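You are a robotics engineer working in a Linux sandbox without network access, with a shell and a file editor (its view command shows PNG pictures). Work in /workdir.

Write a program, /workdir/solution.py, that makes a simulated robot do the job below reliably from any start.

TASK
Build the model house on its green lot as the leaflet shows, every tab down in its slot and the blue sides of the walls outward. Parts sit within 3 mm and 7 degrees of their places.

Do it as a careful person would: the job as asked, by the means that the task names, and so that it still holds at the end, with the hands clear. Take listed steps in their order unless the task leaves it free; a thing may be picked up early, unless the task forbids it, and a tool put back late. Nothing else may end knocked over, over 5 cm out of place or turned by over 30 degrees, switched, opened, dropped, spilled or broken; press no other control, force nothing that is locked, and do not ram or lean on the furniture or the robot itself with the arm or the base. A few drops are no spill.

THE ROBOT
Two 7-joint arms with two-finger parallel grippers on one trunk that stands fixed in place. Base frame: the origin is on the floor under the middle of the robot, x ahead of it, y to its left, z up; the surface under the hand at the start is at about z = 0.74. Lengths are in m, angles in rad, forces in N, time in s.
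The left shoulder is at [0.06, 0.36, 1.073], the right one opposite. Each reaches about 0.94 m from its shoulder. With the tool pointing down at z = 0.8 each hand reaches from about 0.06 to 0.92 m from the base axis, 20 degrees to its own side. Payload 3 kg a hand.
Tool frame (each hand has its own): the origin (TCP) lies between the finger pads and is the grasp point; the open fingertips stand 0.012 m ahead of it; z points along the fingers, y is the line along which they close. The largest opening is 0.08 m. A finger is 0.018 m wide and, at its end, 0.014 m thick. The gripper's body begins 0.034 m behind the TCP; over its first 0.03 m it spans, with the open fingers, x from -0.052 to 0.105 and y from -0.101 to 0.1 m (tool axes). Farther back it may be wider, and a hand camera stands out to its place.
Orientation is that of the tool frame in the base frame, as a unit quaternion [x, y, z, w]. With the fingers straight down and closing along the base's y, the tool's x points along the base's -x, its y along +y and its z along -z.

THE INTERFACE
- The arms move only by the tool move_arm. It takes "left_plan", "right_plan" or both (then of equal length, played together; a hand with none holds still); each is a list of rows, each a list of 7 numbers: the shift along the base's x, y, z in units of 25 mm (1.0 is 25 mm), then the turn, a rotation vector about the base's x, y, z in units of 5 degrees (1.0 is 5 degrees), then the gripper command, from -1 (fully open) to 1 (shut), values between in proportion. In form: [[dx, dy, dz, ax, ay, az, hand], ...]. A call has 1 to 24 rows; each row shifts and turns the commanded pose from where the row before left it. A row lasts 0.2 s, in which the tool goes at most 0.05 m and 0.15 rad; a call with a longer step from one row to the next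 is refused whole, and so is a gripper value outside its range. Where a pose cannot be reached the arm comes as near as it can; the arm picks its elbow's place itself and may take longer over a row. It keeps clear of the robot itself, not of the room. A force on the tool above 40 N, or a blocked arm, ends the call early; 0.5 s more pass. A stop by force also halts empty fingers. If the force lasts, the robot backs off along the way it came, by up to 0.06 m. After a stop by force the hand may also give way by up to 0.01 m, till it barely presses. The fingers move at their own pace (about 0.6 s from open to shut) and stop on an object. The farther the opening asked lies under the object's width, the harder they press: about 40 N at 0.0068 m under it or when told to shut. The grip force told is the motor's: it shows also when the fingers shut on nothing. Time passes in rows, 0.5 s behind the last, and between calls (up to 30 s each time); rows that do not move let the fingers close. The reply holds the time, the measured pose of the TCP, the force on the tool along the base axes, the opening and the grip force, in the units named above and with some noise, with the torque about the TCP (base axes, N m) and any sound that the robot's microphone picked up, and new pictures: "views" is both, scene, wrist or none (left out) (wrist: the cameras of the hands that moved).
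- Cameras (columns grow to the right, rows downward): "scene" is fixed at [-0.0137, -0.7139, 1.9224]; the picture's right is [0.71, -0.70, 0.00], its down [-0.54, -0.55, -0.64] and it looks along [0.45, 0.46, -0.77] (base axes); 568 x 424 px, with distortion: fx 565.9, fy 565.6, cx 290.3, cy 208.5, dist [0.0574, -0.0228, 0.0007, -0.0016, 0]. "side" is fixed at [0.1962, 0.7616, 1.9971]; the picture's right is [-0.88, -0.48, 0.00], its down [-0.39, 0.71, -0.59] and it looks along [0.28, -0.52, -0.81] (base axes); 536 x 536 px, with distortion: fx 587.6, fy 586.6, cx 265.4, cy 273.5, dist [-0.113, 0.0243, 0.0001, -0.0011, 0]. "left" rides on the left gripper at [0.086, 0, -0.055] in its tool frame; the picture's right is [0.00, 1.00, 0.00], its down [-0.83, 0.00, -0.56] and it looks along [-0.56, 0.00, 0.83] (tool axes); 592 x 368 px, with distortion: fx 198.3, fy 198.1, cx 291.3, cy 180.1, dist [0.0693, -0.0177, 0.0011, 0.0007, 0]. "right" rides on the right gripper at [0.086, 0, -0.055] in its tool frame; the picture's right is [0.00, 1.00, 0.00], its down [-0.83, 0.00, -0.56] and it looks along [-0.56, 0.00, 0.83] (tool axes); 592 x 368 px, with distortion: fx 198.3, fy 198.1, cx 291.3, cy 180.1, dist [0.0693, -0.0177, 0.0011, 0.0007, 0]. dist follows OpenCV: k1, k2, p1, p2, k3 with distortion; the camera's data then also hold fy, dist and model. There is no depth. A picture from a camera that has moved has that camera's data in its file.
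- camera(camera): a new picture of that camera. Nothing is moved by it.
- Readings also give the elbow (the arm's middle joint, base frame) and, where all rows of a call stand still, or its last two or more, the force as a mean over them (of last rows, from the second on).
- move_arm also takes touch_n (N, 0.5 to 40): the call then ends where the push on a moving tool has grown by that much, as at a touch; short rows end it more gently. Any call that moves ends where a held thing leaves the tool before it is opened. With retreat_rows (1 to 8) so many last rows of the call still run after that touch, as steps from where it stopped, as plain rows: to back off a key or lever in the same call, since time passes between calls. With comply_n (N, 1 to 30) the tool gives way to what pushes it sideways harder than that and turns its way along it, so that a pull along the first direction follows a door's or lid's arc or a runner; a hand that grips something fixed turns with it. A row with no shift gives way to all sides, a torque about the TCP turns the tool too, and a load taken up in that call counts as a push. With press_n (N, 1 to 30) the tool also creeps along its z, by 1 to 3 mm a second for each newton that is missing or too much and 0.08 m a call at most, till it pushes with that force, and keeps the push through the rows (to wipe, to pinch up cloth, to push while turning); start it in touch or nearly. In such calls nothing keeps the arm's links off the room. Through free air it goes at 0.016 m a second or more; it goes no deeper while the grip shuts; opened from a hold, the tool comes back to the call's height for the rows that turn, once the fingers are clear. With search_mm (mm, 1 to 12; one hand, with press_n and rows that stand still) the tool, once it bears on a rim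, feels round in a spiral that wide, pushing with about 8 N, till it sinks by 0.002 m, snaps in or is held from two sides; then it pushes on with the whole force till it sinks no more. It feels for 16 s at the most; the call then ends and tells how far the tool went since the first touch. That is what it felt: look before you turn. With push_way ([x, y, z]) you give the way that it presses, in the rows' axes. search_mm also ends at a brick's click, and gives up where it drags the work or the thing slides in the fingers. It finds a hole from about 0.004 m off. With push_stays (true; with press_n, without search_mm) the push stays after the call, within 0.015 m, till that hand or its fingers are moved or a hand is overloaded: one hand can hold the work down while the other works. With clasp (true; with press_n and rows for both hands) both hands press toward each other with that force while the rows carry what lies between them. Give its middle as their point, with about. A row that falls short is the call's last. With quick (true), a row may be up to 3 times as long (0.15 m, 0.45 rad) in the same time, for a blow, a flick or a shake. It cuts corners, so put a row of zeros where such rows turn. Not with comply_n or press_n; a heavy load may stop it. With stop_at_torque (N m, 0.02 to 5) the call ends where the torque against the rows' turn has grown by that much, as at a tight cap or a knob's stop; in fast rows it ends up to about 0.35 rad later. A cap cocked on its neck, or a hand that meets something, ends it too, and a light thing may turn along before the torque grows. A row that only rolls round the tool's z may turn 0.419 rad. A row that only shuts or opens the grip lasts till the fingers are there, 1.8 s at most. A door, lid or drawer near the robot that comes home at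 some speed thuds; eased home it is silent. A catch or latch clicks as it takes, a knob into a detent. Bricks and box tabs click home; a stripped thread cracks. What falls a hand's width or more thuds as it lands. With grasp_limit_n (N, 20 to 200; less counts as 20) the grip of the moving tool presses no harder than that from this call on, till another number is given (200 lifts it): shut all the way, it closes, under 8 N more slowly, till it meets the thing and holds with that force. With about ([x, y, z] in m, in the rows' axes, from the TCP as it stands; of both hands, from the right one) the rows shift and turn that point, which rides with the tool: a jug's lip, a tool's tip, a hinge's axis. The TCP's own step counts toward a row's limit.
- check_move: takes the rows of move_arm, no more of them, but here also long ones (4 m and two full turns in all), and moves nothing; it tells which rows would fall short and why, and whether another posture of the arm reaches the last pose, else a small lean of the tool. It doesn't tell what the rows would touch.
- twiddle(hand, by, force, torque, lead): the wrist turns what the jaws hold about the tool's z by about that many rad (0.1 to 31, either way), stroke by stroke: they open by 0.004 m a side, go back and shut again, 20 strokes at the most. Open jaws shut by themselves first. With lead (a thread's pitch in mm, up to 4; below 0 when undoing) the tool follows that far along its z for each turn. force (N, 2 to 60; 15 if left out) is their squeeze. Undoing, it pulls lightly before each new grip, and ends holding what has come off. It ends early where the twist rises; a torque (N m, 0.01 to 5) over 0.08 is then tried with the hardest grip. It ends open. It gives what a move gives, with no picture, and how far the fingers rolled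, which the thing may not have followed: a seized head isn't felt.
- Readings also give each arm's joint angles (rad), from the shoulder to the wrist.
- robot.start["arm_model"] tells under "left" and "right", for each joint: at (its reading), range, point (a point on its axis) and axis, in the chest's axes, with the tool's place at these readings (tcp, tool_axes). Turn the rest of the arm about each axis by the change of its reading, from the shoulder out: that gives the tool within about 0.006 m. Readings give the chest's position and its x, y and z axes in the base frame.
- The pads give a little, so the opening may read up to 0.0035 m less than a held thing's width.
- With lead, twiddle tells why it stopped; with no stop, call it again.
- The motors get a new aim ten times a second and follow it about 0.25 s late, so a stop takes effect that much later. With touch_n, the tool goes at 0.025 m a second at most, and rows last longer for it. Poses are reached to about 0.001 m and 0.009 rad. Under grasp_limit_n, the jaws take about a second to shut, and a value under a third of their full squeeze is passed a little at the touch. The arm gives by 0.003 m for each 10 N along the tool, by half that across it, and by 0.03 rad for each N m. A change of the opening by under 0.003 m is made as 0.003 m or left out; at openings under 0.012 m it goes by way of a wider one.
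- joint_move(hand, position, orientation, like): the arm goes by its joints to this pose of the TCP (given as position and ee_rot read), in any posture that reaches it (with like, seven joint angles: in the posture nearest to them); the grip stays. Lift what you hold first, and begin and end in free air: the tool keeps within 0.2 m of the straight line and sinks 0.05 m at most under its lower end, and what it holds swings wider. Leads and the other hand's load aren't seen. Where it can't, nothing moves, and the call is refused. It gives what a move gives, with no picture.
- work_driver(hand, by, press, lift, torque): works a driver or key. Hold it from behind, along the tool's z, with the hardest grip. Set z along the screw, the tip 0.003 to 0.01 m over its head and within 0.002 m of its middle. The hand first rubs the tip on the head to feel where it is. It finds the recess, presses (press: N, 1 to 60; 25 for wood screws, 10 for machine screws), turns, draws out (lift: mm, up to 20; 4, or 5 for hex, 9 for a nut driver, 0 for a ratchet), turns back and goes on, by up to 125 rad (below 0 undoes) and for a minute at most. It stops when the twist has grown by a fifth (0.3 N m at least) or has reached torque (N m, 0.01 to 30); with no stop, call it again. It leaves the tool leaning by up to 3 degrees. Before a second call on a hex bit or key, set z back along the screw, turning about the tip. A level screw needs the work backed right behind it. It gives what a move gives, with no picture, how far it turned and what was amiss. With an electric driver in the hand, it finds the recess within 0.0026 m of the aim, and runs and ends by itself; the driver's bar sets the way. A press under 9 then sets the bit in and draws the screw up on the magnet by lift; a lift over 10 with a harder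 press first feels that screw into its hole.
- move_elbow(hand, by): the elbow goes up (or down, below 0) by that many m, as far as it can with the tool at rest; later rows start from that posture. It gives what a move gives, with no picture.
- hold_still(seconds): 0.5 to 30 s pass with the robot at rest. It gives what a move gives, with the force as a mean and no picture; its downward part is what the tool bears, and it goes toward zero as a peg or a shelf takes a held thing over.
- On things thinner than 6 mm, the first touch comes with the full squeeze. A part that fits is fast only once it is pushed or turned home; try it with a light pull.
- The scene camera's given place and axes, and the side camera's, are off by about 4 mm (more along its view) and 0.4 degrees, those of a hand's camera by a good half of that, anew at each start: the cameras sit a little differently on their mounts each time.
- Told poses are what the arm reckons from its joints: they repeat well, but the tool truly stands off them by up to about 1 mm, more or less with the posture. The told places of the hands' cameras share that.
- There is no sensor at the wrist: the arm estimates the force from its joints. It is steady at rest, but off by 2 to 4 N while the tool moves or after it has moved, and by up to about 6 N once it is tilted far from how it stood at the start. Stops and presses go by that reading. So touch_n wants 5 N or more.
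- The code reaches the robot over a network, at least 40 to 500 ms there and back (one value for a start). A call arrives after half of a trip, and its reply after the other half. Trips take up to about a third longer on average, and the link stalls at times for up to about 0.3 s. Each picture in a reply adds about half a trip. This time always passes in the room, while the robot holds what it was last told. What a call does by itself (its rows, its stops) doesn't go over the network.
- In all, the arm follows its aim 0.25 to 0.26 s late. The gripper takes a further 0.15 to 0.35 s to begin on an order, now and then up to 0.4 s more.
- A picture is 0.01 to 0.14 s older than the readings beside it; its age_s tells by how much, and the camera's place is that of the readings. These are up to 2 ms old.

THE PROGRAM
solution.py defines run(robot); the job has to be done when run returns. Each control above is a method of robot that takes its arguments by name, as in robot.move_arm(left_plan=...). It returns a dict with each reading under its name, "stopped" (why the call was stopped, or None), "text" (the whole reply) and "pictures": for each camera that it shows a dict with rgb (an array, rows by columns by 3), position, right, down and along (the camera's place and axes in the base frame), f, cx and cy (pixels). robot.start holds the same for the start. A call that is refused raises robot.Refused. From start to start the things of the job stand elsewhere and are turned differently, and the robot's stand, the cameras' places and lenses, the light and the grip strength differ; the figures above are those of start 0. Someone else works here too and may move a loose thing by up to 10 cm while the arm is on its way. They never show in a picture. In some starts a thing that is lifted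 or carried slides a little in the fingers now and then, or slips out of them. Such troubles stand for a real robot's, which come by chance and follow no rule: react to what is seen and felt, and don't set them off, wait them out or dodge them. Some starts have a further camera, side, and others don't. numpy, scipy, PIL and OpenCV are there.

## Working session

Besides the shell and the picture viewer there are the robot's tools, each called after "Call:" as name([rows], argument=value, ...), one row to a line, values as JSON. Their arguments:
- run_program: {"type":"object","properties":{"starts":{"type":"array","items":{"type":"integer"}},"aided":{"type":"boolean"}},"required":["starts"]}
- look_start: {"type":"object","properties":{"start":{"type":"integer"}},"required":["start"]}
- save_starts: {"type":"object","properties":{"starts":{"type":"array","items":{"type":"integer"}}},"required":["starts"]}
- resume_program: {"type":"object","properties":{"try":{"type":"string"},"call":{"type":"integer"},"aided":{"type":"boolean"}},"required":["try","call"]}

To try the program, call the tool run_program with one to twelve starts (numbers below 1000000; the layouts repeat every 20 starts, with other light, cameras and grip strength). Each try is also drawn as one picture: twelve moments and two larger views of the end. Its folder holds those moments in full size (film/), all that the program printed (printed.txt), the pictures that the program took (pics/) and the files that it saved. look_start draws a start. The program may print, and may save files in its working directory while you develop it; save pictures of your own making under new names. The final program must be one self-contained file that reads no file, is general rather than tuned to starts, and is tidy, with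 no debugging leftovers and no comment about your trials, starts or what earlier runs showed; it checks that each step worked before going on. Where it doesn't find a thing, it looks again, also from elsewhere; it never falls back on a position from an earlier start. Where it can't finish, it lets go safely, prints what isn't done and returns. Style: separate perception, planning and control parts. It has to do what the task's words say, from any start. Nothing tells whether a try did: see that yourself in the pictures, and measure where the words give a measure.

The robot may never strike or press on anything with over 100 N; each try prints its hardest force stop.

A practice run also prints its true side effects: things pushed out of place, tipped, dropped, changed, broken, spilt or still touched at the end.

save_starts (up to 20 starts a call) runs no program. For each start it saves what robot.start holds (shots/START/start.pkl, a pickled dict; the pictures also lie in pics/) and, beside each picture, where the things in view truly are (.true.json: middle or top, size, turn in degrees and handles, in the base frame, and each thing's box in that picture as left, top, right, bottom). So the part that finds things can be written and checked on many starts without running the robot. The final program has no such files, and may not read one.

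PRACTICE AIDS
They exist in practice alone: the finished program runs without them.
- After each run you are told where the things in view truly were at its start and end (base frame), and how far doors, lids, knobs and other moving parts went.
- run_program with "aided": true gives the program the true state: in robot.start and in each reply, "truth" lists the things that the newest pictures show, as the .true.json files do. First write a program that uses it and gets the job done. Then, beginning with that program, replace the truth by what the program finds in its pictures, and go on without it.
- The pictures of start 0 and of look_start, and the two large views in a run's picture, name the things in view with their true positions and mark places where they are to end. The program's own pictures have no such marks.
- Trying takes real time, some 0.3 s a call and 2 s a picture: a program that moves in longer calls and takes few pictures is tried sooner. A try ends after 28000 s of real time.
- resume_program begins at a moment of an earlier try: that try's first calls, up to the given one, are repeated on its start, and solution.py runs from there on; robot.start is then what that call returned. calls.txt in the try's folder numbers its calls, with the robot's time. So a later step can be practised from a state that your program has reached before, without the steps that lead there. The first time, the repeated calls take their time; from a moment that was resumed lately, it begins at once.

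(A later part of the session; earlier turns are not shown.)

```bash
cd /workdir && sed -n 1,400p src/c_perception.py
```

```text
# =============================================================================================
# Perception
# =============================================================================================

# A colour is told relative to the table's: the logarithm of its brightness, and of its red and
# its blue over its green. Each paint is a mixture of (share, three means, three spreads).
PAINT_COLOURS = {
    TABLE: [(0.7, 0.0, 0.0, 0.0, 0.12, 0.012, 0.015), (0.3, -0.25, 0.005, -0.005, 0.22, 0.02, 0.025)],
    WHITE: [(0.42, 0.25, 0.03, -0.065, 0.18, 0.015, 0.02), (0.45, -0.25, 0.035, -0.075, 0.32, 0.025, 0.035),
            (0.13, -1.0, 0.05, -0.12, 0.3, 0.035, 0.035)],
    BLUE: [(0.68, -0.7, -0.23, 0.07, 0.32, 0.05, 0.038), (0.22, -0.95, -0.1, 0.02, 0.35, 0.07, 0.06),
           (0.1, -1.35, -0.27, 0.0, 0.25, 0.05, 0.06)],
    GLASS: [(0.6, -1.3, -0.26, -0.04, 0.3, 0.08, 0.09), (0.4, -1.1, 0.0, -0.05, 0.4, 0.1, 0.09)],
    RED: [(0.5, -0.55, 0.65, -0.06, 0.35, 0.22, 0.05), (0.25, -0.7, 0.35, -0.12, 0.5, 0.17, 0.08),
          (0.25, -1.3, 0.78, -0.22, 0.4, 0.1, 0.09)],
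    WOOD: [(0.52, -0.05, 0.16, -0.29, 0.18, 0.025, 0.045), (0.36, -0.6, 0.17, -0.31, 0.35, 0.035, 0.055),
           (0.12, -1.3, 0.23, -0.42, 0.3, 0.04, 0.06)],
    FLOOR: [(0.55, -0.3, 0.28, -0.37, 0.28, 0.04, 0.055), (0.45, -1.15, 0.23, -0.3, 0.35, 0.045, 0.07)],
    LAWN: [(0.8, -0.42, -0.25, -0.56, 0.16, 0.025, 0.04), (0.2, -0.8, -0.22, -0.53, 0.3, 0.05, 0.08)],
    SOIL: [(1.0, -1.35, 0.2, -0.16, 0.25, 0.07, 0.09)],
    SLOT: [(0.6, -1.35, 0.05, -0.34, 0.5, 0.2, 0.2), (0.4, -1.7, 0.11, -0.08, 0.5, 0.07, 0.08)],
    SLATE: [(0.7, -0.6, -0.01, 0.025, 0.18, 0.015, 0.018), (0.3, -1.1, 0.02, -0.03, 0.28, 0.05, 0.08)],
    PINK: [(1.0, -0.15, 0.39, 0.11, 0.24, 0.035, 0.03)],
    LEAF: [(0.7, -0.9, -0.27, -0.43, 0.25, 0.05, 0.07), (0.3, -1.45, -0.27, -0.43, 0.22, 0.06, 0.11)],
    BARK: [(1.0, -0.9, 0.2, -0.21, 0.3, 0.06, 0.07)],
    PAPER: [(0.7, 0.25, 0.04, -0.09, 0.2, 0.025, 0.04), (0.3, -0.3, 0.0, -0.15, 0.45, 0.12, 0.2)],
    BRICK: [(0.35, -1.1, -0.01, 0.02, 0.26, 0.02, 0.02), (0.35, -1.2, 0.03, -0.14, 0.22, 0.11, 0.07),
            (0.3, -1.6, -0.14, -0.2, 0.3, 0.09, 0.16)],
}
DARK_FLOOR = 8.0
# Colours are quantised on a scale that is finest near grey.
COLOUR_SCALE = np.array([2.0, 0.08, 0.08], np.float32)
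COLOUR_LOW = np.array([-0.95, -2.8, -3.1], np.float32)
COLOUR_STEP = np.array([0.03, 0.1, 0.1], np.float32)
COLOUR_BINS = (46, 62, 55)


def colour_odds():
    """For every paint, the log-likelihood of every quantised colour."""
    axes = [scale * np.sinh(low + step * (np.arange(bins) + 0.5))
            for scale, low, step, bins in zip(COLOUR_SCALE, COLOUR_LOW, COLOUR_STEP, COLOUR_BINS)]
    odds = np.zeros((len(PAINT_COLOURS) + 1, np.prod(COLOUR_BINS)), np.float32)
    for paint, mixture in PAINT_COLOURS.items():
        density = 0
        for share, *numbers in mixture:
            bells = [np.exp(-0.5 * ((axis - mean) / spread) ** 2) / (2.507 * spread)
                     for axis, mean, spread in zip(axes, numbers[:3], numbers[3:])]
            density = density + share * np.einsum('i,j,k->ijk', *bells).ravel()
        odds[paint] = np.log(density + 0.3)
    odds[ANYTHING] = 1.0
    return odds


def typical_tone(mixture):
    _, light, red, blue = mixture[0][:4]
    return np.exp(light - (red + blue) / 3 + np.array([red, 0, blue]))


COLOUR_ODDS = colour_odds()
PAINT_TONES = np.array([np.ones(3)] + [typical_tone(PAINT_COLOURS[paint]) for paint in sorted(PAINT_COLOURS)])


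def colour_of(logs):
    return np.stack([logs.mean(-1), logs[..., 0] - logs[..., 1], logs[..., 2] - logs[..., 1]], -1)


class Canvas:
    """What a pinhole camera would see of the known things: the paint and 1 / depth of each pixel."""
    NEAREST = 0.015

    def __init__(self, lens, paint, nearness):
        self.lens, self.paint, self.nearness = lens, paint, nearness

    def copy(self):
        return Canvas(self.lens, self.paint.copy(), self.nearness.copy())

    def draw(self, things, camera):
        for thing in things:
            relative = inverse(camera) @ thing.pose
            eye = inverse(relative)[:3, 3]
            for lift, patches in ((1.0, thing.kind.faces), (1.0001, thing.kind.decals)):
                for patch in patches:
                    distance = (patch.points[0] - eye) @ patch.normal
                    if distance < -1e-5:
                        plane = relative[:3, :3] @ patch.normal * (lift / distance)
                        self.fill(apply(relative, patch.points), plane, patch.paint)
        return self

    def cropped(self, points):
        """The part of a polygon that lies in front of the camera."""
        depths, kept = points[:, 2] - self.NEAREST, []
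        if depths.min() >= 0:
            return points
        for k in range(len(points)):
            if depths[k - 1] * depths[k] < 0:
                kept.append(points[k] + (points[k - 1] - points[k]) * depths[k] / (depths[k] - depths[k - 1]))
            if depths[k] >= 0:
                kept.append(points[k])
        return np.array(kept)

    def fill(self, points, plane, paint):
        if points[:, 2].max() < self.NEAREST:
            return
        points = self.cropped(points)
        nearest, farthest = points[:, 2].min(), points[:, 2].max()
        focal, centre = self.lens
        pixels = points[:, :2] / points[:, 2:] * focal + centre
        x0, y0 = np.maximum(pixels.min(0), 0).astype(int)
        x1, y1 = np.minimum(pixels.max(0) + 2, self.paint.shape[::-1]).astype(int)
        if x1 <= x0 or y1 <= y0:
            return
        mask = np.zeros((y1 - y0, x1 - x0), np.uint8)
        cv2.fillConvexPoly(mask, np.round((pixels - (x0, y0)) * 16).astype(np.int32), 1, shift=4)
        nearness = ((np.arange(x0, x1) - centre[0]) * (plane[0] / focal) + plane[2]
                    + (np.arange(y0, y1)[:, None] - centre[1]) * (plane[1] / focal))
        nearness = np.clip(nearness, 1 / farthest, 1.0001 / nearest)
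        front = (mask > 0) & (nearness > self.nearness[y0:y1, x0:x1])
        self.nearness[y0:y1, x0:x1][front] = nearness[front]
        self.paint[y0:y1, x0:x1][front] = paint


class Table:
    """The table top: its height and the corners of the part known to be there."""

    def __init__(self):
        self.height, self.low, self.high = 0.74, np.array([0.35, -0.55]), np.array([1.1, 0.55])

    def grid(self, low, high, cell):
        xs, ys = [np.arange(low[k], high[k], cell) for k in (0, 1)]
        return np.stack(np.meshgrid(xs, ys, [self.height], indexing='ij'), -1)[:, :, 0].astype(np.float32)

    def inset(self, point):
        """How far a point lies inside the edges."""
        return np.minimum(point[:2] - self.low, self.high - point[:2]).min()

    def find_edges(self, views):
        """Its near and side edges are the innermost steps in brightness that run all the way along."""
        xs, steps = self.brightness_steps(views, (0.2, -0.45), (0.4, 0.45), 0)
        self.low[0] = xs[steps > 0.08].max(initial=0.28)
        ys, steps = self.brightness_steps(views, (0.45, -0.95), (1.05, 0.95), 1)
        for corner, side in ((self.low, -1), (self.high, 1)):
            corner[1] = side * np.abs(ys[(side * ys > 0.45) & (steps > 0.08)]).min(initial=0.75)

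    def brightness_steps(self, views, low, high, axis):
        """Places along one axis, and the typical change in brightness at each."""
        grid, steps = np.moveaxis(self.grid(low, high, 5 * MM), axis, 1), []
        for view in views:
            local = apply(inverse(view.camera), grid)
            index = view.index(view.pixels(local))
            light = np.where(view.blind.take(index) | (local[..., 2] < 0.05), np.nan, view.rgb[..., 1].take(index))
            steps.append(np.abs(np.log((light[:, 2:] + DARK_FLOOR) / (light[:, :-2] + DARK_FLOOR))))
        return grid[0, 1:-1, axis], np.ma.median(np.ma.masked_invalid(np.vstack(steps)), 0).filled(0)


class Eye:
    """What has been learnt about one hand's camera: its true place on the mount, and its colour cast."""

    def __init__(self):
        self.mount = np.eye(4)
        self.table_colour = None


class View:
    """One picture of a hand's camera, undistorted, with its colours told relative to the table's."""

    def __init__(self, eye, picture, robot_parts, things, table):
        self.eye, self.slack, self.table = eye, np.eye(4), table
        axes = np.array([picture['right'], picture['down'], picture['along']]).T
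        self.told = pose(Rotation.from_matrix(axes).as_matrix(), picture['position'])
        self.focal, self.centre = picture['f'], np.array([picture['cx'], picture['cy']]) - 0.5
        self.size = np.array(picture['rgb'].shape[1::-1])
        lenses = [np.array([[self.focal, 0, self.centre[0]], [0, focal_y, self.centre[1]], [0, 0, 1]])
                  for focal_y in (picture.get('fy', self.focal), self.focal)]
        maps = cv2.initUndistortRectifyMap(lenses[0], np.array(picture.get('dist', [0.0] * 5), float), None,
                                           lenses[1], tuple(self.size), cv2.CV_32FC1)
        rgb = cv2.remap(np.ascontiguousarray(picture['rgb']), *maps, cv2.INTER_CUBIC)
        self.blind = self.blind_spots(maps, robot_parts)
        self.rgb = cv2.GaussianBlur(rgb, (0, 0), 0.6)
        logs = np.log(self.rgb.astype(np.float32) + DARK_FLOOR)
        self.table_colour = self.balance(logs, things)
        colours = colour_of(logs - self.table_colour.astype(np.float32))
        bins = ((np.arcsinh(colours / COLOUR_SCALE) - COLOUR_LOW) / COLOUR_STEP).astype(np.int32)
        self.code = np.ravel_multi_index(np.moveaxis(bins, -1, 0), COLOUR_BINS, mode='clip').astype(np.int32)
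        self.backdrop = self.inland = self.odds = None

    @property
    def camera(self):
        return self.told @ self.eye.mount @ self.slack

    def blank(self):
        shape = self.size[::-1]
        return Canvas((self.focal, self.centre), np.zeros(shape, np.uint8), np.full(shape, 0.1, np.float32))

    def blind_spots(self, maps, robot_parts):
        """Pixels that show the robot itself or lie outside the picture."""
        hidden = self.blank().draw(robot_parts, self.camera).nearness > 0.1
        hidden |= (maps[0] < 0) | (maps[0] > self.size[0] - 1) | (maps[1] < 0) | (maps[1] > 0.92 * self.size[1])
        hidden[[0, -1]] = hidden[:, [0, -1]] = True
        return cv2.dilate(hidden.astype(np.uint8), np.ones((7, 7), np.uint8)) > 0

    def bare_table(self):
        canvas, camera = self.blank(), self.camera.astype(np.float32)
        across, down = [((np.arange(n) - c) / self.focal).astype(np.float32) for n, c in zip(self.size, self.centre)]
        rays = [row[0] * across + row[1] * down[:, None] + row[2] for row in camera[:3]]
        nearness = np.maximum(rays[2] / np.float32(self.table.height - camera[2, 3]), 0.1)
        canvas.paint[:] = TABLE
        for k in (0, 1):
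            reach = camera[k, 3] + rays[k] / nearness
            canvas.paint[(reach < self.table.low[k]) | (reach > self.table.high[k])] = ANYTHING
        canvas.nearness[:] = nearness
        return canvas

    def balance(self, logs, things):
        """The table's colour in this picture: the commonest grey where the table ought to be."""
        logs = logs[::3, ::3][((self.bare_table().draw(things, self.camera).paint == TABLE) & ~self.blind)[::3, ::3]]
        colours, known = colour_of(logs), self.eye.table_colour
        if len(logs) < 300:
            return np.full(3, 4.9) if known is None else known
        cast = np.median(colours[:, 1:], 0) if known is None else colour_of(known)[1:]
        for tolerance in (0.04, 0.03, 0.02):
            grey = (np.abs(colours[:, 1:] - cast) < tolerance).all(1) & (colours[:, 0] > 4.1)
            if grey.sum() < 300:
                return np.median(logs, 0) if known is None else known
            if known is None:
                cast = np.median(colours[grey, 1:], 0)
        tint = np.array([cast[0], 0, cast[1]])
        self.eye.table_colour = np.percentile(colours[grey, 0], 65) + tint - tint.mean()
        return self.eye.table_colour

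    def expect(self, things):
        """Take these things as known, so that only what they don't explain counts as evidence."""
        self.backdrop = self.bare_table().draw([thing for thing in things if thing.pose is not None], self.camera)
        self.backdrop.nearness[self.blind] = 1000
        self.backdrop.paint[self.backdrop.paint == PAPER] = ANYTHING
        nearby = [grow(self.backdrop.paint, np.ones((5, 5), np.uint8)) for grow in (cv2.dilate, cv2.erode)]
        self.inland = nearby[0] == nearby[1]
        self.odds = np.max([COLOUR_ODDS[paint, self.code] - doubt
                            for paint, doubt in zip([self.backdrop.paint, *nearby], (0, 0.7, 0.7))], 0)

    def pixels(self, local):
        """Pixel places of points in the camera's frame."""
        return local[..., :2] * (self.focal / np.maximum(local[..., 2:], 1e-3)) + self.centre

    def index(self, pixels):
        """Flat indices of pixel places; what falls outside lands on the blind border."""
        columns = np.clip(pixels[..., 0] + 0.5, 0, self.size[0] - 1).astype(np.int32)
        return np.clip(pixels[..., 1] + 0.5, 0, self.size[1] - 1).astype(np.int32) * self.size[0] + columns

    def evidence(self, local, paints):
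        """How much better these paints explain the picture at these points, and which are in sight."""
        index = self.index(self.pixels(local))
        in_sight = (local[..., 2] > 0.02) & (self.backdrop.nearness.take(index) * (local[..., 2] - 2 * MM) < 1)
        gain = COLOUR_ODDS.take(paints * COLOUR_ODDS.shape[1] + self.code.take(index)) - self.odds.take(index)
        return np.clip(gain, -3, np.float32(3) * (self.backdrop.paint.take(index) != ANYTHING)) * in_sight, in_sight


def colour_scores(kind, poses, views, samples):
    """For each pose: the evidence summed over the pixels the thing would cover, and their number."""
    skin = kind.skin
    points, normals, paints = skin.point[:samples], skin.normal[:samples], skin.paint[:samples]
    scores, covered = np.zeros((2, len(poses)))
    for view in views:
        relative = (inverse(view.camera) @ poses).astype(np.float32)
        axes, origins = relative[:, :3, :3], relative[:, None, :3, 3]
        local = points @ axes.transpose(0, 2, 1) + origins
        eyes = -(origins @ axes)[:, 0]
        facing = eyes @ normals.T - (points * normals).sum(1)
        seen = skin.seen[((eyes - kind.body.middle) @ SIGHT_LINES.T).argmax(1), :samples]
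        gain, in_sight = view.evidence(local, paints)
        area = np.maximum(facing, 0) * (seen & in_sight) / np.maximum(local[..., 2], 0.02) ** 3
        area *= view.focal ** 2 * skin.area / len(points)
        scores += (gain * area).sum(1)
        covered += area.sum(1)
    return scores, covered


def match_edges(view, thing, canvas, reach):
    """Look across each edge of the thing that is in sight for the edge in the picture, up to `reach` px off."""
    edge, relative = thing.kind.outline, inverse(view.camera) @ thing.pose
    to_eye = inverse(relative)[:3, 3] - edge.point
    contour = (to_eye * edge.beyond).sum(1) <= 0
    local = apply(relative, edge.point)
    live = np.flatnonzero(((to_eye * edge.normal).sum(1) > 0) & (contour | ~edge.rounded) & (local[:, 2] > 0.02))
    local = local[live]
    pixels = view.pixels(local)
    stroke = view.pixels(local + edge.tangent[live] @ relative[:3, :3].T * edge.length[live, None]) - pixels
    outward = unit(stroke[:, ::-1] * (-1, 1))
    inner, outer = view.index(pixels - 1.0 * outward), view.index(pixels + 2.0 * outward)
    nearness = np.maximum(canvas.nearness.take(inner), canvas.nearness.take(outer))
    clear = (nearness * (local[:, 2] - 6 * MM) < 1) & (canvas.paint.take(inner) == edge.paint[live])
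    live, local, pixels, outward, outer = live[clear], local[clear], pixels[clear], outward[clear], outer[clear]
    if not len(live):
        return None
    offsets = np.arange(-reach - 1, reach + 1.01, 0.5)
    places = (pixels[:, None] + offsets[:, None] * outward[:, None]).astype(np.float32)
    profile = cv2.remap(view.rgb, places, None, cv2.INTER_LINEAR) * np.exp(-view.table_colour)
    slope = profile[:, 3:] + profile[:, 2:-1] - profile[:, 1:-2] - profile[:, :-3]
    offsets = (offsets[3:] + offsets[:-3]) / 2
    contrast = PAINT_TONES[canvas.paint.take(outer)] - PAINT_TONES[edge.paint[live]]
    strength = np.maximum((slope * unit(contrast)[:, None]).sum(2), 0.6 * np.linalg.norm(slope, axis=2))
    before, peak, after = strength[:, :-2], strength[:, 1:-1], strength[:, 2:]
    merit = np.where((peak >= before) & (peak > after), np.sqrt(peak), 0) * np.exp(-0.7 * (offsets[1:-1] / reach) ** 2)
    best = np.arange(len(live)), merit.argmax(1)
    miss = offsets[1:-1][best[1]] + 0.25 * (before - after)[best] / np.minimum((before + after - 2 * peak)[best], -1e-6)
    push = np.c_[outward, -(outward * local[:, :2]).sum(1) / local[:, 2]] * (view.focal / local[:, 2:])
    return SimpleNamespace(
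        point=apply(view.camera, local), push=push @ view.camera[:3, :3].T, miss=np.clip(miss, -reach, reach),
        sure=np.clip(peak[best] / (0.11 * np.sqrt(profile.mean((1, 2)) + 0.05)) - 0.3, 0, 1) * (merit[best] > 0),
        blur=np.hypot(0.7, 0.5 * MM * view.focal / local[:, 2]),
        weight=np.linalg.norm(stroke[clear], axis=1) * np.where(contour[live], 1, 0.5)
        * np.where(contrast.any(1), 1, 0.4))


class Freedom:
    """A small unknown motion in a given frame, and how far it is expected to go (mm, degrees)."""

    def __init__(self, frame, shifts, turns):
        self.frame, self.step = frame, np.zeros(6)
        self.spread = np.r_[np.broadcast_to(shifts, 3) * MM, np.broadcast_to(turns, 3) * DEG]

    @property
    def motion(self):
        return shift(self.step[:3]) @ turn(self.step[3:])

    def moved(self, T):
        return self.frame @ self.motion @ inverse(self.frame) @ T


def leverage(frame, edges):
    """How each matched edge moves in the picture with a small motion in this frame."""
    return np.c_[edges.push @ frame[:3, :3], np.cross(edges.point - frame[:3, 3], edges.push) @ frame[:3, :3]]


def adjust(fits, views, reaches=(4, 3, 2, 2), slacks=None, mounts=None):
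    """Fit things to the edges in the views, whose backdrops must leave them out.

    fits, slacks and mounts give a Freedom for each thing, view and eye that may move.
    """
    slacks, mounts = slacks or {}, mounts or {}
    freedoms = [*fits.values(), *slacks.values(), *mounts.values()]
    columns = {id(freedom): slice(6 * k, 6 * k + 6) for k, freedom in enumerate(freedoms)}
    stiffness = np.concatenate([freedom.spread for freedom in freedoms]) ** -2.0
    starts = {thing: thing.pose for thing in fits}
    starts.update({view: view.slack for view in slacks})
    starts.update({eye: eye.mount for eye in mounts})
    for reach in reaches:
        rows, misses, weights = [np.zeros((0, len(stiffness)))], [[]], [[]]
        for view in views:
            canvas = view.backdrop.copy().draw(fits, view.camera)
            for thing, freedom in fits.items():
                edges = match_edges(view, thing, canvas, reach)
                if edges is None:
                    continue
                row = np.zeros((len(edges.miss), len(stiffness)))
                row[:, columns[id(freedom)]] = leverage(freedom.frame @ freedom.motion, edges)
                for wobble in (slacks.get(view), mounts.get(view.eye)):
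                    if wobble:
                        row[:, columns[id(wobble)]] = -leverage(view.camera, edges)
                rows.append(row)
                misses.append(edges.miss)
                weights.append(0.05 * edges.sure * edges.weight / edges.blur ** 4)
        rows, misses, weights = np.vstack(rows), np.concatenate(misses), np.concatenate(weights)
        steps, change = np.concatenate([freedom.step for freedom in freedoms]), np.zeros(len(stiffness))
        for tolerance in (0.6 * reach, 0.4 * reach, 0.25 * reach):
            weighted = rows.T * (weights / (1 + ((misses - rows @ change) / tolerance) ** 2))
            change = np.linalg.solve(weighted @ rows + np.diag(stiffness), weighted @ misses - stiffness * steps)
        for freedom in freedoms:
            freedom.step = freedom.step + change[columns[id(freedom)]]
        for thing, freedom in fits.items():
            thing.pose = freedom.moved(starts[thing])
        for view, freedom in slacks.items():
            view.slack = starts[view] @ freedom.motion
        for eye, freedom in mounts.items():
            eye.mount = starts[eye] @ freedom.motion


def judge(thing, views):
    """How well the thing at its pose explains the views, whose backdrops must leave it out."""
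    (score,), (covered,) = colour_scores(thing.kind, thing.pose[None], views, None)
    length = found = 0
    for view in views:
        edges = match_edges(view, thing, view.backdrop.copy().draw([thing], view.camera), 2)
        if edges is not None:
            length += edges.weight.sum()
            found += edges.weight @ (edges.sure * np.exp(-0.5 * (edges.miss / edges.blur) ** 2))
    colour, edges = score / max(covered, 1), found / max(length, 1)
    return SimpleNamespace(score=max(score + 0.5 * covered, 0) * edges ** 2, covered=covered, colour=colour,
                           edges=edges, plausible=edges > 0.35 and colour > 1.2,
                           good=edges > 0.57 and colour > (0.1 if edges > 0.72 else 0.5) and covered > 100)


class Relief:
    """The height of the known things over the table, seen from straight above."""
    CELL, ABOVE = 3 * MM, 60.0

    def __init__(self, things, table):
        self.table, self.corner = table, np.array([0.1, 1.0])
        camera = shift(self.corner, table.height + self.ABOVE) @ turn(EX, np.pi)
```

```bash
cd /workdir && sed -n 400,779p src/c_perception.py
```

```text
        camera = shift(self.corner, table.height + self.ABOVE) @ turn(EX, np.pi)
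        canvas = Canvas((self.ABOVE / self.CELL, np.zeros(2)), np.zeros((670, 400), np.uint8),
                        np.full((670, 400), 1 / self.ABOVE))
        self.heights = camera[2, 3] - 1 / canvas.draw(things, camera).nearness

    def at(self, points):
        cells = ((points[..., :2] - self.corner) * (1, -1) / self.CELL + 0.5).astype(int)
        return self.heights[np.clip(cells[..., 1], 0, 669), np.clip(cells[..., 0], 0, 399)]

    def rest(self, kind, poses):
        """The poses lowered or raised until they touch."""
        points = kind.body.wire[::len(kind.body.wire) // 100 + 1] @ poses[:, :3, :3].transpose(0, 2, 1)
        points += poses[:, None, :3, 3]
        poses = poses.copy()
        poses[:, 2, 3] += (self.at(points) - points[..., 2]).max(1)
        return poses


def lowest(kind, poses):
    return (poses[..., 2, :3] @ kind.body.corners.T).min(-1) + poses[..., 2, 3]


def unexplained_spots(kind, views, table, count, near=None):
    """The places (x, y) that show most of this kind's colours where no known thing accounts for them."""
    cell = 6 * MM
    low, high = table.low, table.high
    if near is not None:
        low, high = np.maximum(low, near[0][:2] - near[1]), np.minimum(high, near[0][:2] + near[1])
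    if (high - low < 2 * cell).any():
        return []
    grid = table.grid(low, high, cell)
    paints = np.flatnonzero(np.bincount(kind.skin.paint) > 0.15 * len(kind.skin.paint))
    strength = np.zeros(grid.shape[:2], np.float32)
    for height in (6, 20, 35, 55, 75, 100):
        total, seen = 0, 1
        for view in views:
            local = apply(inverse(view.camera).astype(np.float32), grid + np.float32(height * MM) * EZ)
            gains, in_sight = zip(*[view.evidence(local, paint) for paint in paints])
            total, seen = total + np.max(gains, 0), seen + in_sight[0]
        strength = np.maximum(strength, total / seen - 0.5)
    strength = cv2.GaussianBlur(strength.astype(np.float32), (0, 0), 0.35 * kind.body.radius / cell)
    spots = []
    while len(spots) < count and strength.max() > 0.02:
        spots.append(grid[np.unravel_index(strength.argmax(), strength.shape)][:2].astype(float))
        strength[np.linalg.norm(grid[..., :2] - spots[-1], axis=2) < 0.9 * kind.body.radius] = 0
    return spots


def scatter(poses, middle, shifts, turns, rng):
    """The poses with random shifts and random turns about the given middle, of these spreads."""
    turned = poses.copy()
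    turned[:, :3, :3] = Rotation.from_rotvec(rng.normal(size=(len(poses), 3)) * turns).as_matrix() @ poses[:, :3, :3]
    turned[:, :3, 3] += (poses[:, :3, :3] - turned[:, :3, :3]) @ middle + rng.normal(size=(len(poses), 3)) * shifts
    return turned


def distinct(kind, poses, scores, count, apart):
    """The best poses that do not just repeat one another."""
    probes = np.c_[kind.body.middle + np.vstack([np.eye(3), -np.eye(3)]) * 0.7 * kind.body.radius, np.ones(6)].T
    if len(kind.twins) > 2:
        probes = probes[:, [2, 5]]
    order = np.argsort(-scores)[:50 * count]
    marks = (poses[order] @ probes)[:, :3]
    alive, chosen = np.ones(len(order), bool), []
    while alive.any() and len(chosen) < count:
        chosen.append(order[alive.argmax()])
        for twin in kind.twins[:2]:
            alive &= np.linalg.norm(marks - (poses[chosen[-1]] @ twin @ probes)[:3], axis=1).max(1) > apart
    return poses[chosen]


def climb(kind, poses, views, table, level, rng):
    """Improve guesses by colour alone, trying ever smaller random changes on ever fewer of them."""
    radius, middle = kind.body.radius, kind.body.middle
    poses = distinct(kind, poses, colour_scores(kind, poses, views, 100)[0], 24, 0.5 * radius)
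    for size, count, samples in ((0.2, 24, 100), (0.15, 16, 150), (0.1, 12, 200), (0.08, 8, 300), (0.05, 6, 400),
                                 (0.035, 5, 500), (0.025, 4, 600), (0.015, 4, 800)):
        poses, brood = poses[:count], 600 // count // (1 + samples // 400)
        tilting = (np.arange(brood * len(poses)) % 2)[:, None] * (not level)
        spread = np.where(np.arange(brood * len(poses)) % brood, size, 0)[:, None] * np.where(EZ, tilting, 1)
        turns = 1.3 * spread[:, :1] * np.where(EZ, 1, tilting)
        tries = scatter(np.repeat(poses, brood, 0), middle, spread * radius, turns, rng)
        if not level:
            tries[:, 2, 3] += np.maximum(0, np.minimum(table.height, np.repeat(lowest(kind, poses), brood))
                                         - lowest(kind, tries))
        scores = colour_scores(kind, tries, views, samples)[0].reshape(len(poses), brood)
        best = scores.argmax(1) + brood * np.arange(len(poses))
        poses = distinct(kind, tries[best], scores.max(1), count, 0.15 * radius)
    return poses


def level_freedom(thing, reach=5):
    return Freedom(shift(thing.middle), (reach, reach, 0.15), (0.04, 0.04, reach))


def loose_freedom(thing):
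    return Freedom(shift(thing.middle), 4, 8)


def held_freedom(tool):
    return Freedom(tool, (2, 0.5, 2), (0.5, 3, 0.5))


def slot_freedom(at):
    return Freedom(at, (0.7, 0.7, 2), (1, 1.5, 1))


def view_freedom():
    return Freedom(np.eye(4), 1.2, 0.25)


def nearest_rest(kind, rest, at):
    """The orientation nearest to that of a pose in which the thing lies on the same side as in `rest`."""
    downs = kind.twins[:, :3, :3] @ -rest[2, :3]
    return bring(at[:3, :3] @ downs[(downs @ -at[2, :3]).argmax()], -EZ) @ pose(at[:3, :3])


def rested_pose(thing, table):
    """The nearest pose in which the thing could rest on the bare table."""
    kind = thing.kind
    rested = min((nearest_rest(kind, rest, thing.pose) for rest in kind.rests), key=lambda at: angle_between(at, thing.pose))
    rested[:3, 3] = thing.middle - apply(rested, kind.body.middle)
    rested[2, 3] += table.height - lowest(kind, rested)
    return rested


def polish(kind, guess, views, table, level=False):
    """Fit a guess to the edges; returns the thing so posed and how well it fits."""
    thing = Thing(kind, guess)
    adjust({thing: level_freedom(thing) if level else loose_freedom(thing)}, views)
    fit = judge(thing, views)
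    rested = Thing(kind, rested_pose(thing, table))
    if not level and angle_between(rested.pose, thing.pose) < 14 * DEG and abs(rested.middle - thing.middle)[2] < 6 * MM:
        adjust({rested: level_freedom(rested)}, views, (3, 2, 2))
        rested_fit = judge(rested, views)
        rested_fit.score += 0.08 * abs(rested_fit.score)
        if rested_fit.score > fit.score:
            return rested, rested_fit
    return thing, fit


def best_of(candidates):
    return max(candidates, key=lambda pair: pair[1].score)


def favoured(candidate, factor):
    candidate[1].score *= factor
    return candidate


def turn_over(thing, fit, views, table, level=False):
    """Of a fitted thing and the same turned end for end, the one that fits best."""
    candidates, middle = [(thing, fit)], thing.kind.body.middle
    for axis in np.eye(3)[2 if level else 0:]:
        if len(thing.kind.twins) == 1 or axis[0]:
            flipped = thing.pose @ shift(middle) @ turn(axis, np.pi) @ shift(-middle)
            candidates.append(polish(thing.kind, flipped, views, table, level))
    return best_of(candidates)


def search(kind, views, known, table, near=None, level=False, hint=None):
    """The best pose of a thing of this kind in the views, on the whole table or `near` (point, radius).

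    Returns the thing and its fit, or None. A `level` thing stands upright on the table; a `hint`
    is the pose in which it was last seen.
    """
    rng, found = np.random.default_rng(len(views)), []
    for view in views:
        view.expect(known)
    berths = np.array([host.pose @ at @ flip for host in known for name, at in host.kind.berths
                       if name == kind.name for flip in HALF_TURN])
    if hint is not None:
        found.append(polish(kind, hint, views, table, level))
        kept = [at for at in berths if distance_between(at, hint) < 4 * MM
                and angle_between(nearest_twin(kind, at, hint), hint) < 8 * DEG]
        found.append(favoured(polish(kind, kept[0], views, table, True), 1.3) if kept
                     else turn_over(*found[0], views, table, level))
    if len(berths):
        found += [favoured(polish(kind, guess, views, table, True), 1.1)
                  for guess in distinct(kind, berths, colour_scores(kind, berths, views, None)[0], 2, 5 * MM)]
    radius, middle, relief = kind.body.radius, kind.body.middle, Relief([] if level else known, table)
    turns = np.array([spin @ rest for rest in kind.rests[:1 if level else None] for spin in ANY_TURN])
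    for spot in unexplained_spots(kind, views, table, 4 if near else 9, near):
        if found and best_of(found)[1].good and best_of(found)[1].edges > 0.65:
            break
        poses = np.repeat(turns, 900 // len(turns), 0)
        if not level:
            poses = np.vstack([poses, scatter(poses[::2], middle, 0, 0.6, rng)])
        poses[:, :3, 3] = np.r_[spot, 0] - poses[:, :3, :3] @ middle
        poses = relief.rest(kind, scatter(poses, middle, 0.2 * radius * (1 - EZ), 0.1 * EZ, rng))
        best = best_of(polish(kind, guess, views, table, level) for guess in climb(kind, poses, views, table, level, rng))
        found.append(turn_over(*best, views, table, level))
    return best_of(found) if found else None


def find_stand(views, table):
    """The leaflet's stand: it faces the robot from the far side of the table."""
    for view in views:
        view.expect([])
    poses = np.array([flat_pose(x, y, table.height, yaw * DEG) for x in np.arange(0.9, 1.25, 0.025)
                      for y in np.arange(-0.4, 0.41, 0.05) for yaw in range(-30, 31, 10)])
    guesses = climb(SHEET_FOOT, poses, views, table, True, np.random.default_rng(0))
    return best_of(polish(STAND, guess, views, table, True) for guess in guesses)[0].pose


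class World:
    """What is believed to stand where."""

    def __init__(self):
        self.table = Table()
        self.stand, self.lot, self.rack, self.strip = [Thing(kind) for kind in (STAND, LOT, RACK, STRIP)]
        self.parts = [Thing(kind) for kind, _, _ in LEAFLET_STEPS]

    @property
    def bases(self):
        return [self.lot, self.rack, self.strip]

    def known(self, *left_out):
        return [thing for thing in [self.stand, *self.bases, *self.parts]
                if thing.pose is not None and thing not in left_out]

    def riders(self, base):
        """The parts that stand in the slots of a base."""
        if base.pose is None:
            return []
        return [part for part in self.parts if part.pose is not None and any(
            name == part.kind.name and distance_between(base.pose @ at, part.pose) < 4 * MM
            for name, at in base.kind.berths)]

    def move(self, thing, to):
        for rider in self.riders(thing):
            rider.pose = to @ inverse(thing.pose) @ rider.pose
        thing.pose = to

    def forget(self, thing):
        """Give up the place of a part; a base keeps its own till it is found, for the sake of its riders."""
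        if thing not in self.bases:
            thing.pose = None

    def find(self, thing, views, near=None, margin=0):
        """Search the views for the thing; take over the best pose if it fits well, and `margin` times better than before.

        Returns whether it does, and where the best pose lies (None if nothing looks like the thing).
        """
        known = self.known(thing, *self.riders(thing))
        found = search(thing.kind, views, known, self.table, near, thing in self.bases, thing.pose)
        if found is None:
            return False, None
        best, fit = self.fit_loaded(thing, found[0].pose, views, known) if thing in self.bases else found
        unmistakable = thing is self.lot and thing.pose is None and fit.plausible and fit.colour > 2
        sure = unmistakable or fit.good and (not margin or fit.score > margin * judge(thing, views).score)
        if sure:
            self.move(thing, best.pose)
        return sure, best.middle

    def fit_loaded(self, base, at, views, known):
        """Fit a base with the parts that stand in it: they hide much of it, and tell which end is which."""
        if base.pose is not None:
            cargo = [(rider.kind, inverse(base.pose) @ rider.pose) for rider in self.riders(base)]
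            at = min(at @ HALF_TURN, key=lambda T: angle_between(T, base.pose))
        else:
            cargo = list(zip(RACK_ORDER, RACK_SLOTS)) if base is self.rack else []
            at = max(at @ base.kind.twins, key=lambda T: sum(
                colour_scores(kind, (T @ slot)[None], views, None)[0][0] for kind, slot in cargo))
        for view in views:
            view.expect(known + [Thing(kind, at @ slot) for kind, slot in cargo])
        return polish(base.kind, at, views, self.table, True)

    def fill_rack(self):
        """Until each is looked at, the walls are taken to stand in the rack as the kit is packed."""
        waiting = list(self.parts)
        for kind, slot in zip(RACK_ORDER, RACK_SLOTS):
            waiting.pop([part.kind for part in waiting].index(kind)).pose = self.rack.pose @ slot

    def absent(self, views, *left_out):
        """The known things whose colours are missing where the views should show them."""
        for view in views:
            view.expect(self.known())
        absent = []
        for thing in self.known(self.stand, *left_out):
            skin, expected, met = thing.kind.skin, 0, 0
            for view in views:
                relative = inverse(view.camera) @ thing.pose
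                local = apply(relative, skin.point)
                index = view.index(view.pixels(local))
                area = np.maximum(-dot(local, skin.normal @ relative[:3, :3].T), 0) / np.maximum(local[:, 2], 0.02) ** 3
                area *= view.inland.take(index) & (np.abs(view.backdrop.nearness.take(index) * local[:, 2] - 1) < 0.015)
                area *= (local[:, 2] > 0.04) * view.focal ** 2 * skin.area / len(local)
                expected += area.sum()
                met += area @ (COLOUR_ODDS[skin.paint, view.code.take(index)] > 0)
            if expected > 80 and met < 0.55 * expected:
                absent.append(thing)
        return absent

    def review(self, views, *left_out):
        """Find again whatever loose thing is no longer where it was."""
        left_out = [*left_out, *self.riders(self.lot)]
        for thing in self.absent(views, *left_out):
            if thing in self.bases or thing in self.absent(views, *left_out):
                self.find(thing, views, (thing.middle, 0.15), margin=2)

    def calibrate(self, views):
        """Fit the lot and the cameras' true places on their mounts together."""
        for view in views:
            view.expect(self.known(self.lot))
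        adjust({self.lot: Freedom(self.lot.pose, (5, 5, 2), (0.1, 0.1, 3))}, views, (5, 4, 3, 2, 2),
               {view: Freedom(np.eye(4), 0.3, 0.08) for view in views},
               {view.eye: Freedom(np.eye(4), (2, 2, 4), 0.35) for view in views})
        rise = self.lot.pose[2, 3] - LOT_HEIGHT - self.table.height
        self.table.height += rise
        for thing in self.known(self.lot):
            thing.pose = shift(0, 0, rise) @ thing.pose

    def confirm(self, part, view):
        """Whether a close view shows everything as it is believed to be; it trims the part's pose."""
        view.expect(self.known(part))
        trimmed = Thing(part.kind, part.pose)
        adjust({trimmed: Freedom(shift(part.middle), (1.2, 1.2, 0.5), (0.7, 0.7, 1.5))}, [view], (5, 4, 3, 2))
        if not judge(trimmed, [view]).good:
            return False
        part.pose = trimmed.pose
        return True

    def best_fit(self, part, guesses, freedom, views):
        """Fit each guess within its freedom; a later one must do clearly better than an earlier one.

        The first view sets the frame, the others may be a little off it. Returns the pose and its fit.
        """
        best = None
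        for view in views:
            view.expect(self.known(part))
        for guess in guesses:
            trial = Thing(part.kind, guess)
            adjust({trial: freedom(guess)}, views, (5, 4, 3, 2), {view: view_freedom() for view in views[1:]})
            fit = judge(trial, views)
            if best is None or fit.score > 1.1 * best[1].score:
                best = trial.pose, fit
            for view in views:
                view.slack = np.eye(4)
        return best

    def fit_in_hand(self, part, tool, views):
        """Fit a held part, which can only have slid and turned between the pads. Returns the fit."""
        rng, downhill = np.random.default_rng(0), unit(tool[2, 1] * tool[:3, 1] - EZ)
        for view in views:
            view.expect(self.known(part))
        slid = np.array([tool @ shift(x * MM, 0, z * MM) @ turn(EY, angle * DEG) @ inverse(tool) @ part.pose
                         for x, z, angle in rng.normal(size=(900, 3)) * rng.choice([[2, 2, 2], [5, 5, 6], [8, 8, 25]], 900)])
        guesses = [*(shift(sag * MM * downhill) @ part.pose for sag in (0, 3, 6, 9)),
                   *distinct(part.kind, slid, colour_scores(part.kind, slid, views, 500)[0], 3, 3 * MM)]
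        at, fit = self.best_fit(part, guesses, lambda _: held_freedom(tool), views)
        if fit.good or fit.plausible and misfit(part, at).worst < 4 * MM:
            part.pose = at
        return fit

    def fit_in_slot(self, part, seat, views):
        """Fit a part that should stand in its slot, where it can only sit high or rock. Returns the fit."""
        guesses = [seat @ shift(0, 0, rise * MM) @ turn(EY, rock * DEG)
                   for rise, rock in ((0, 0), (3, 0), (6, 0), (3, 3), (3, -3))]
        part.pose = self.best_fit(part, guesses, slot_freedom, views)[0]
        return self.fit_with_lot(part, slot_freedom(part.pose), views)[0]

    def fit_with_lot(self, part, freedom, views):
        """Fit a part and the lot together, in the frame of the first view. Returns how well each fits."""
        lot = Thing(LOT, self.lot.pose)
        for view in views:
            view.expect(self.known(self.lot, part))
            view.slack = np.eye(4)
        adjust({part: freedom, lot: Freedom(lot.pose, (2, 2, 0.8), (0.15, 0.15, 1))}, views, (5, 4, 3, 2, 2),
               {view: view_freedom() for view in views[1:]})
        for view in views:
            view.expect(self.known(self.lot))
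        lot_fit = judge(lot, views)
        if lot_fit.good or lot_fit.plausible:
            riders = [rider for rider in self.riders(self.lot) if rider is not part]
            for thing in [*riders, self.lot]:
                thing.pose = lot.pose @ inverse(self.lot.pose) @ thing.pose
        for view in views:
            view.expect(self.known(part))
        return judge(part, views), lot_fit
```

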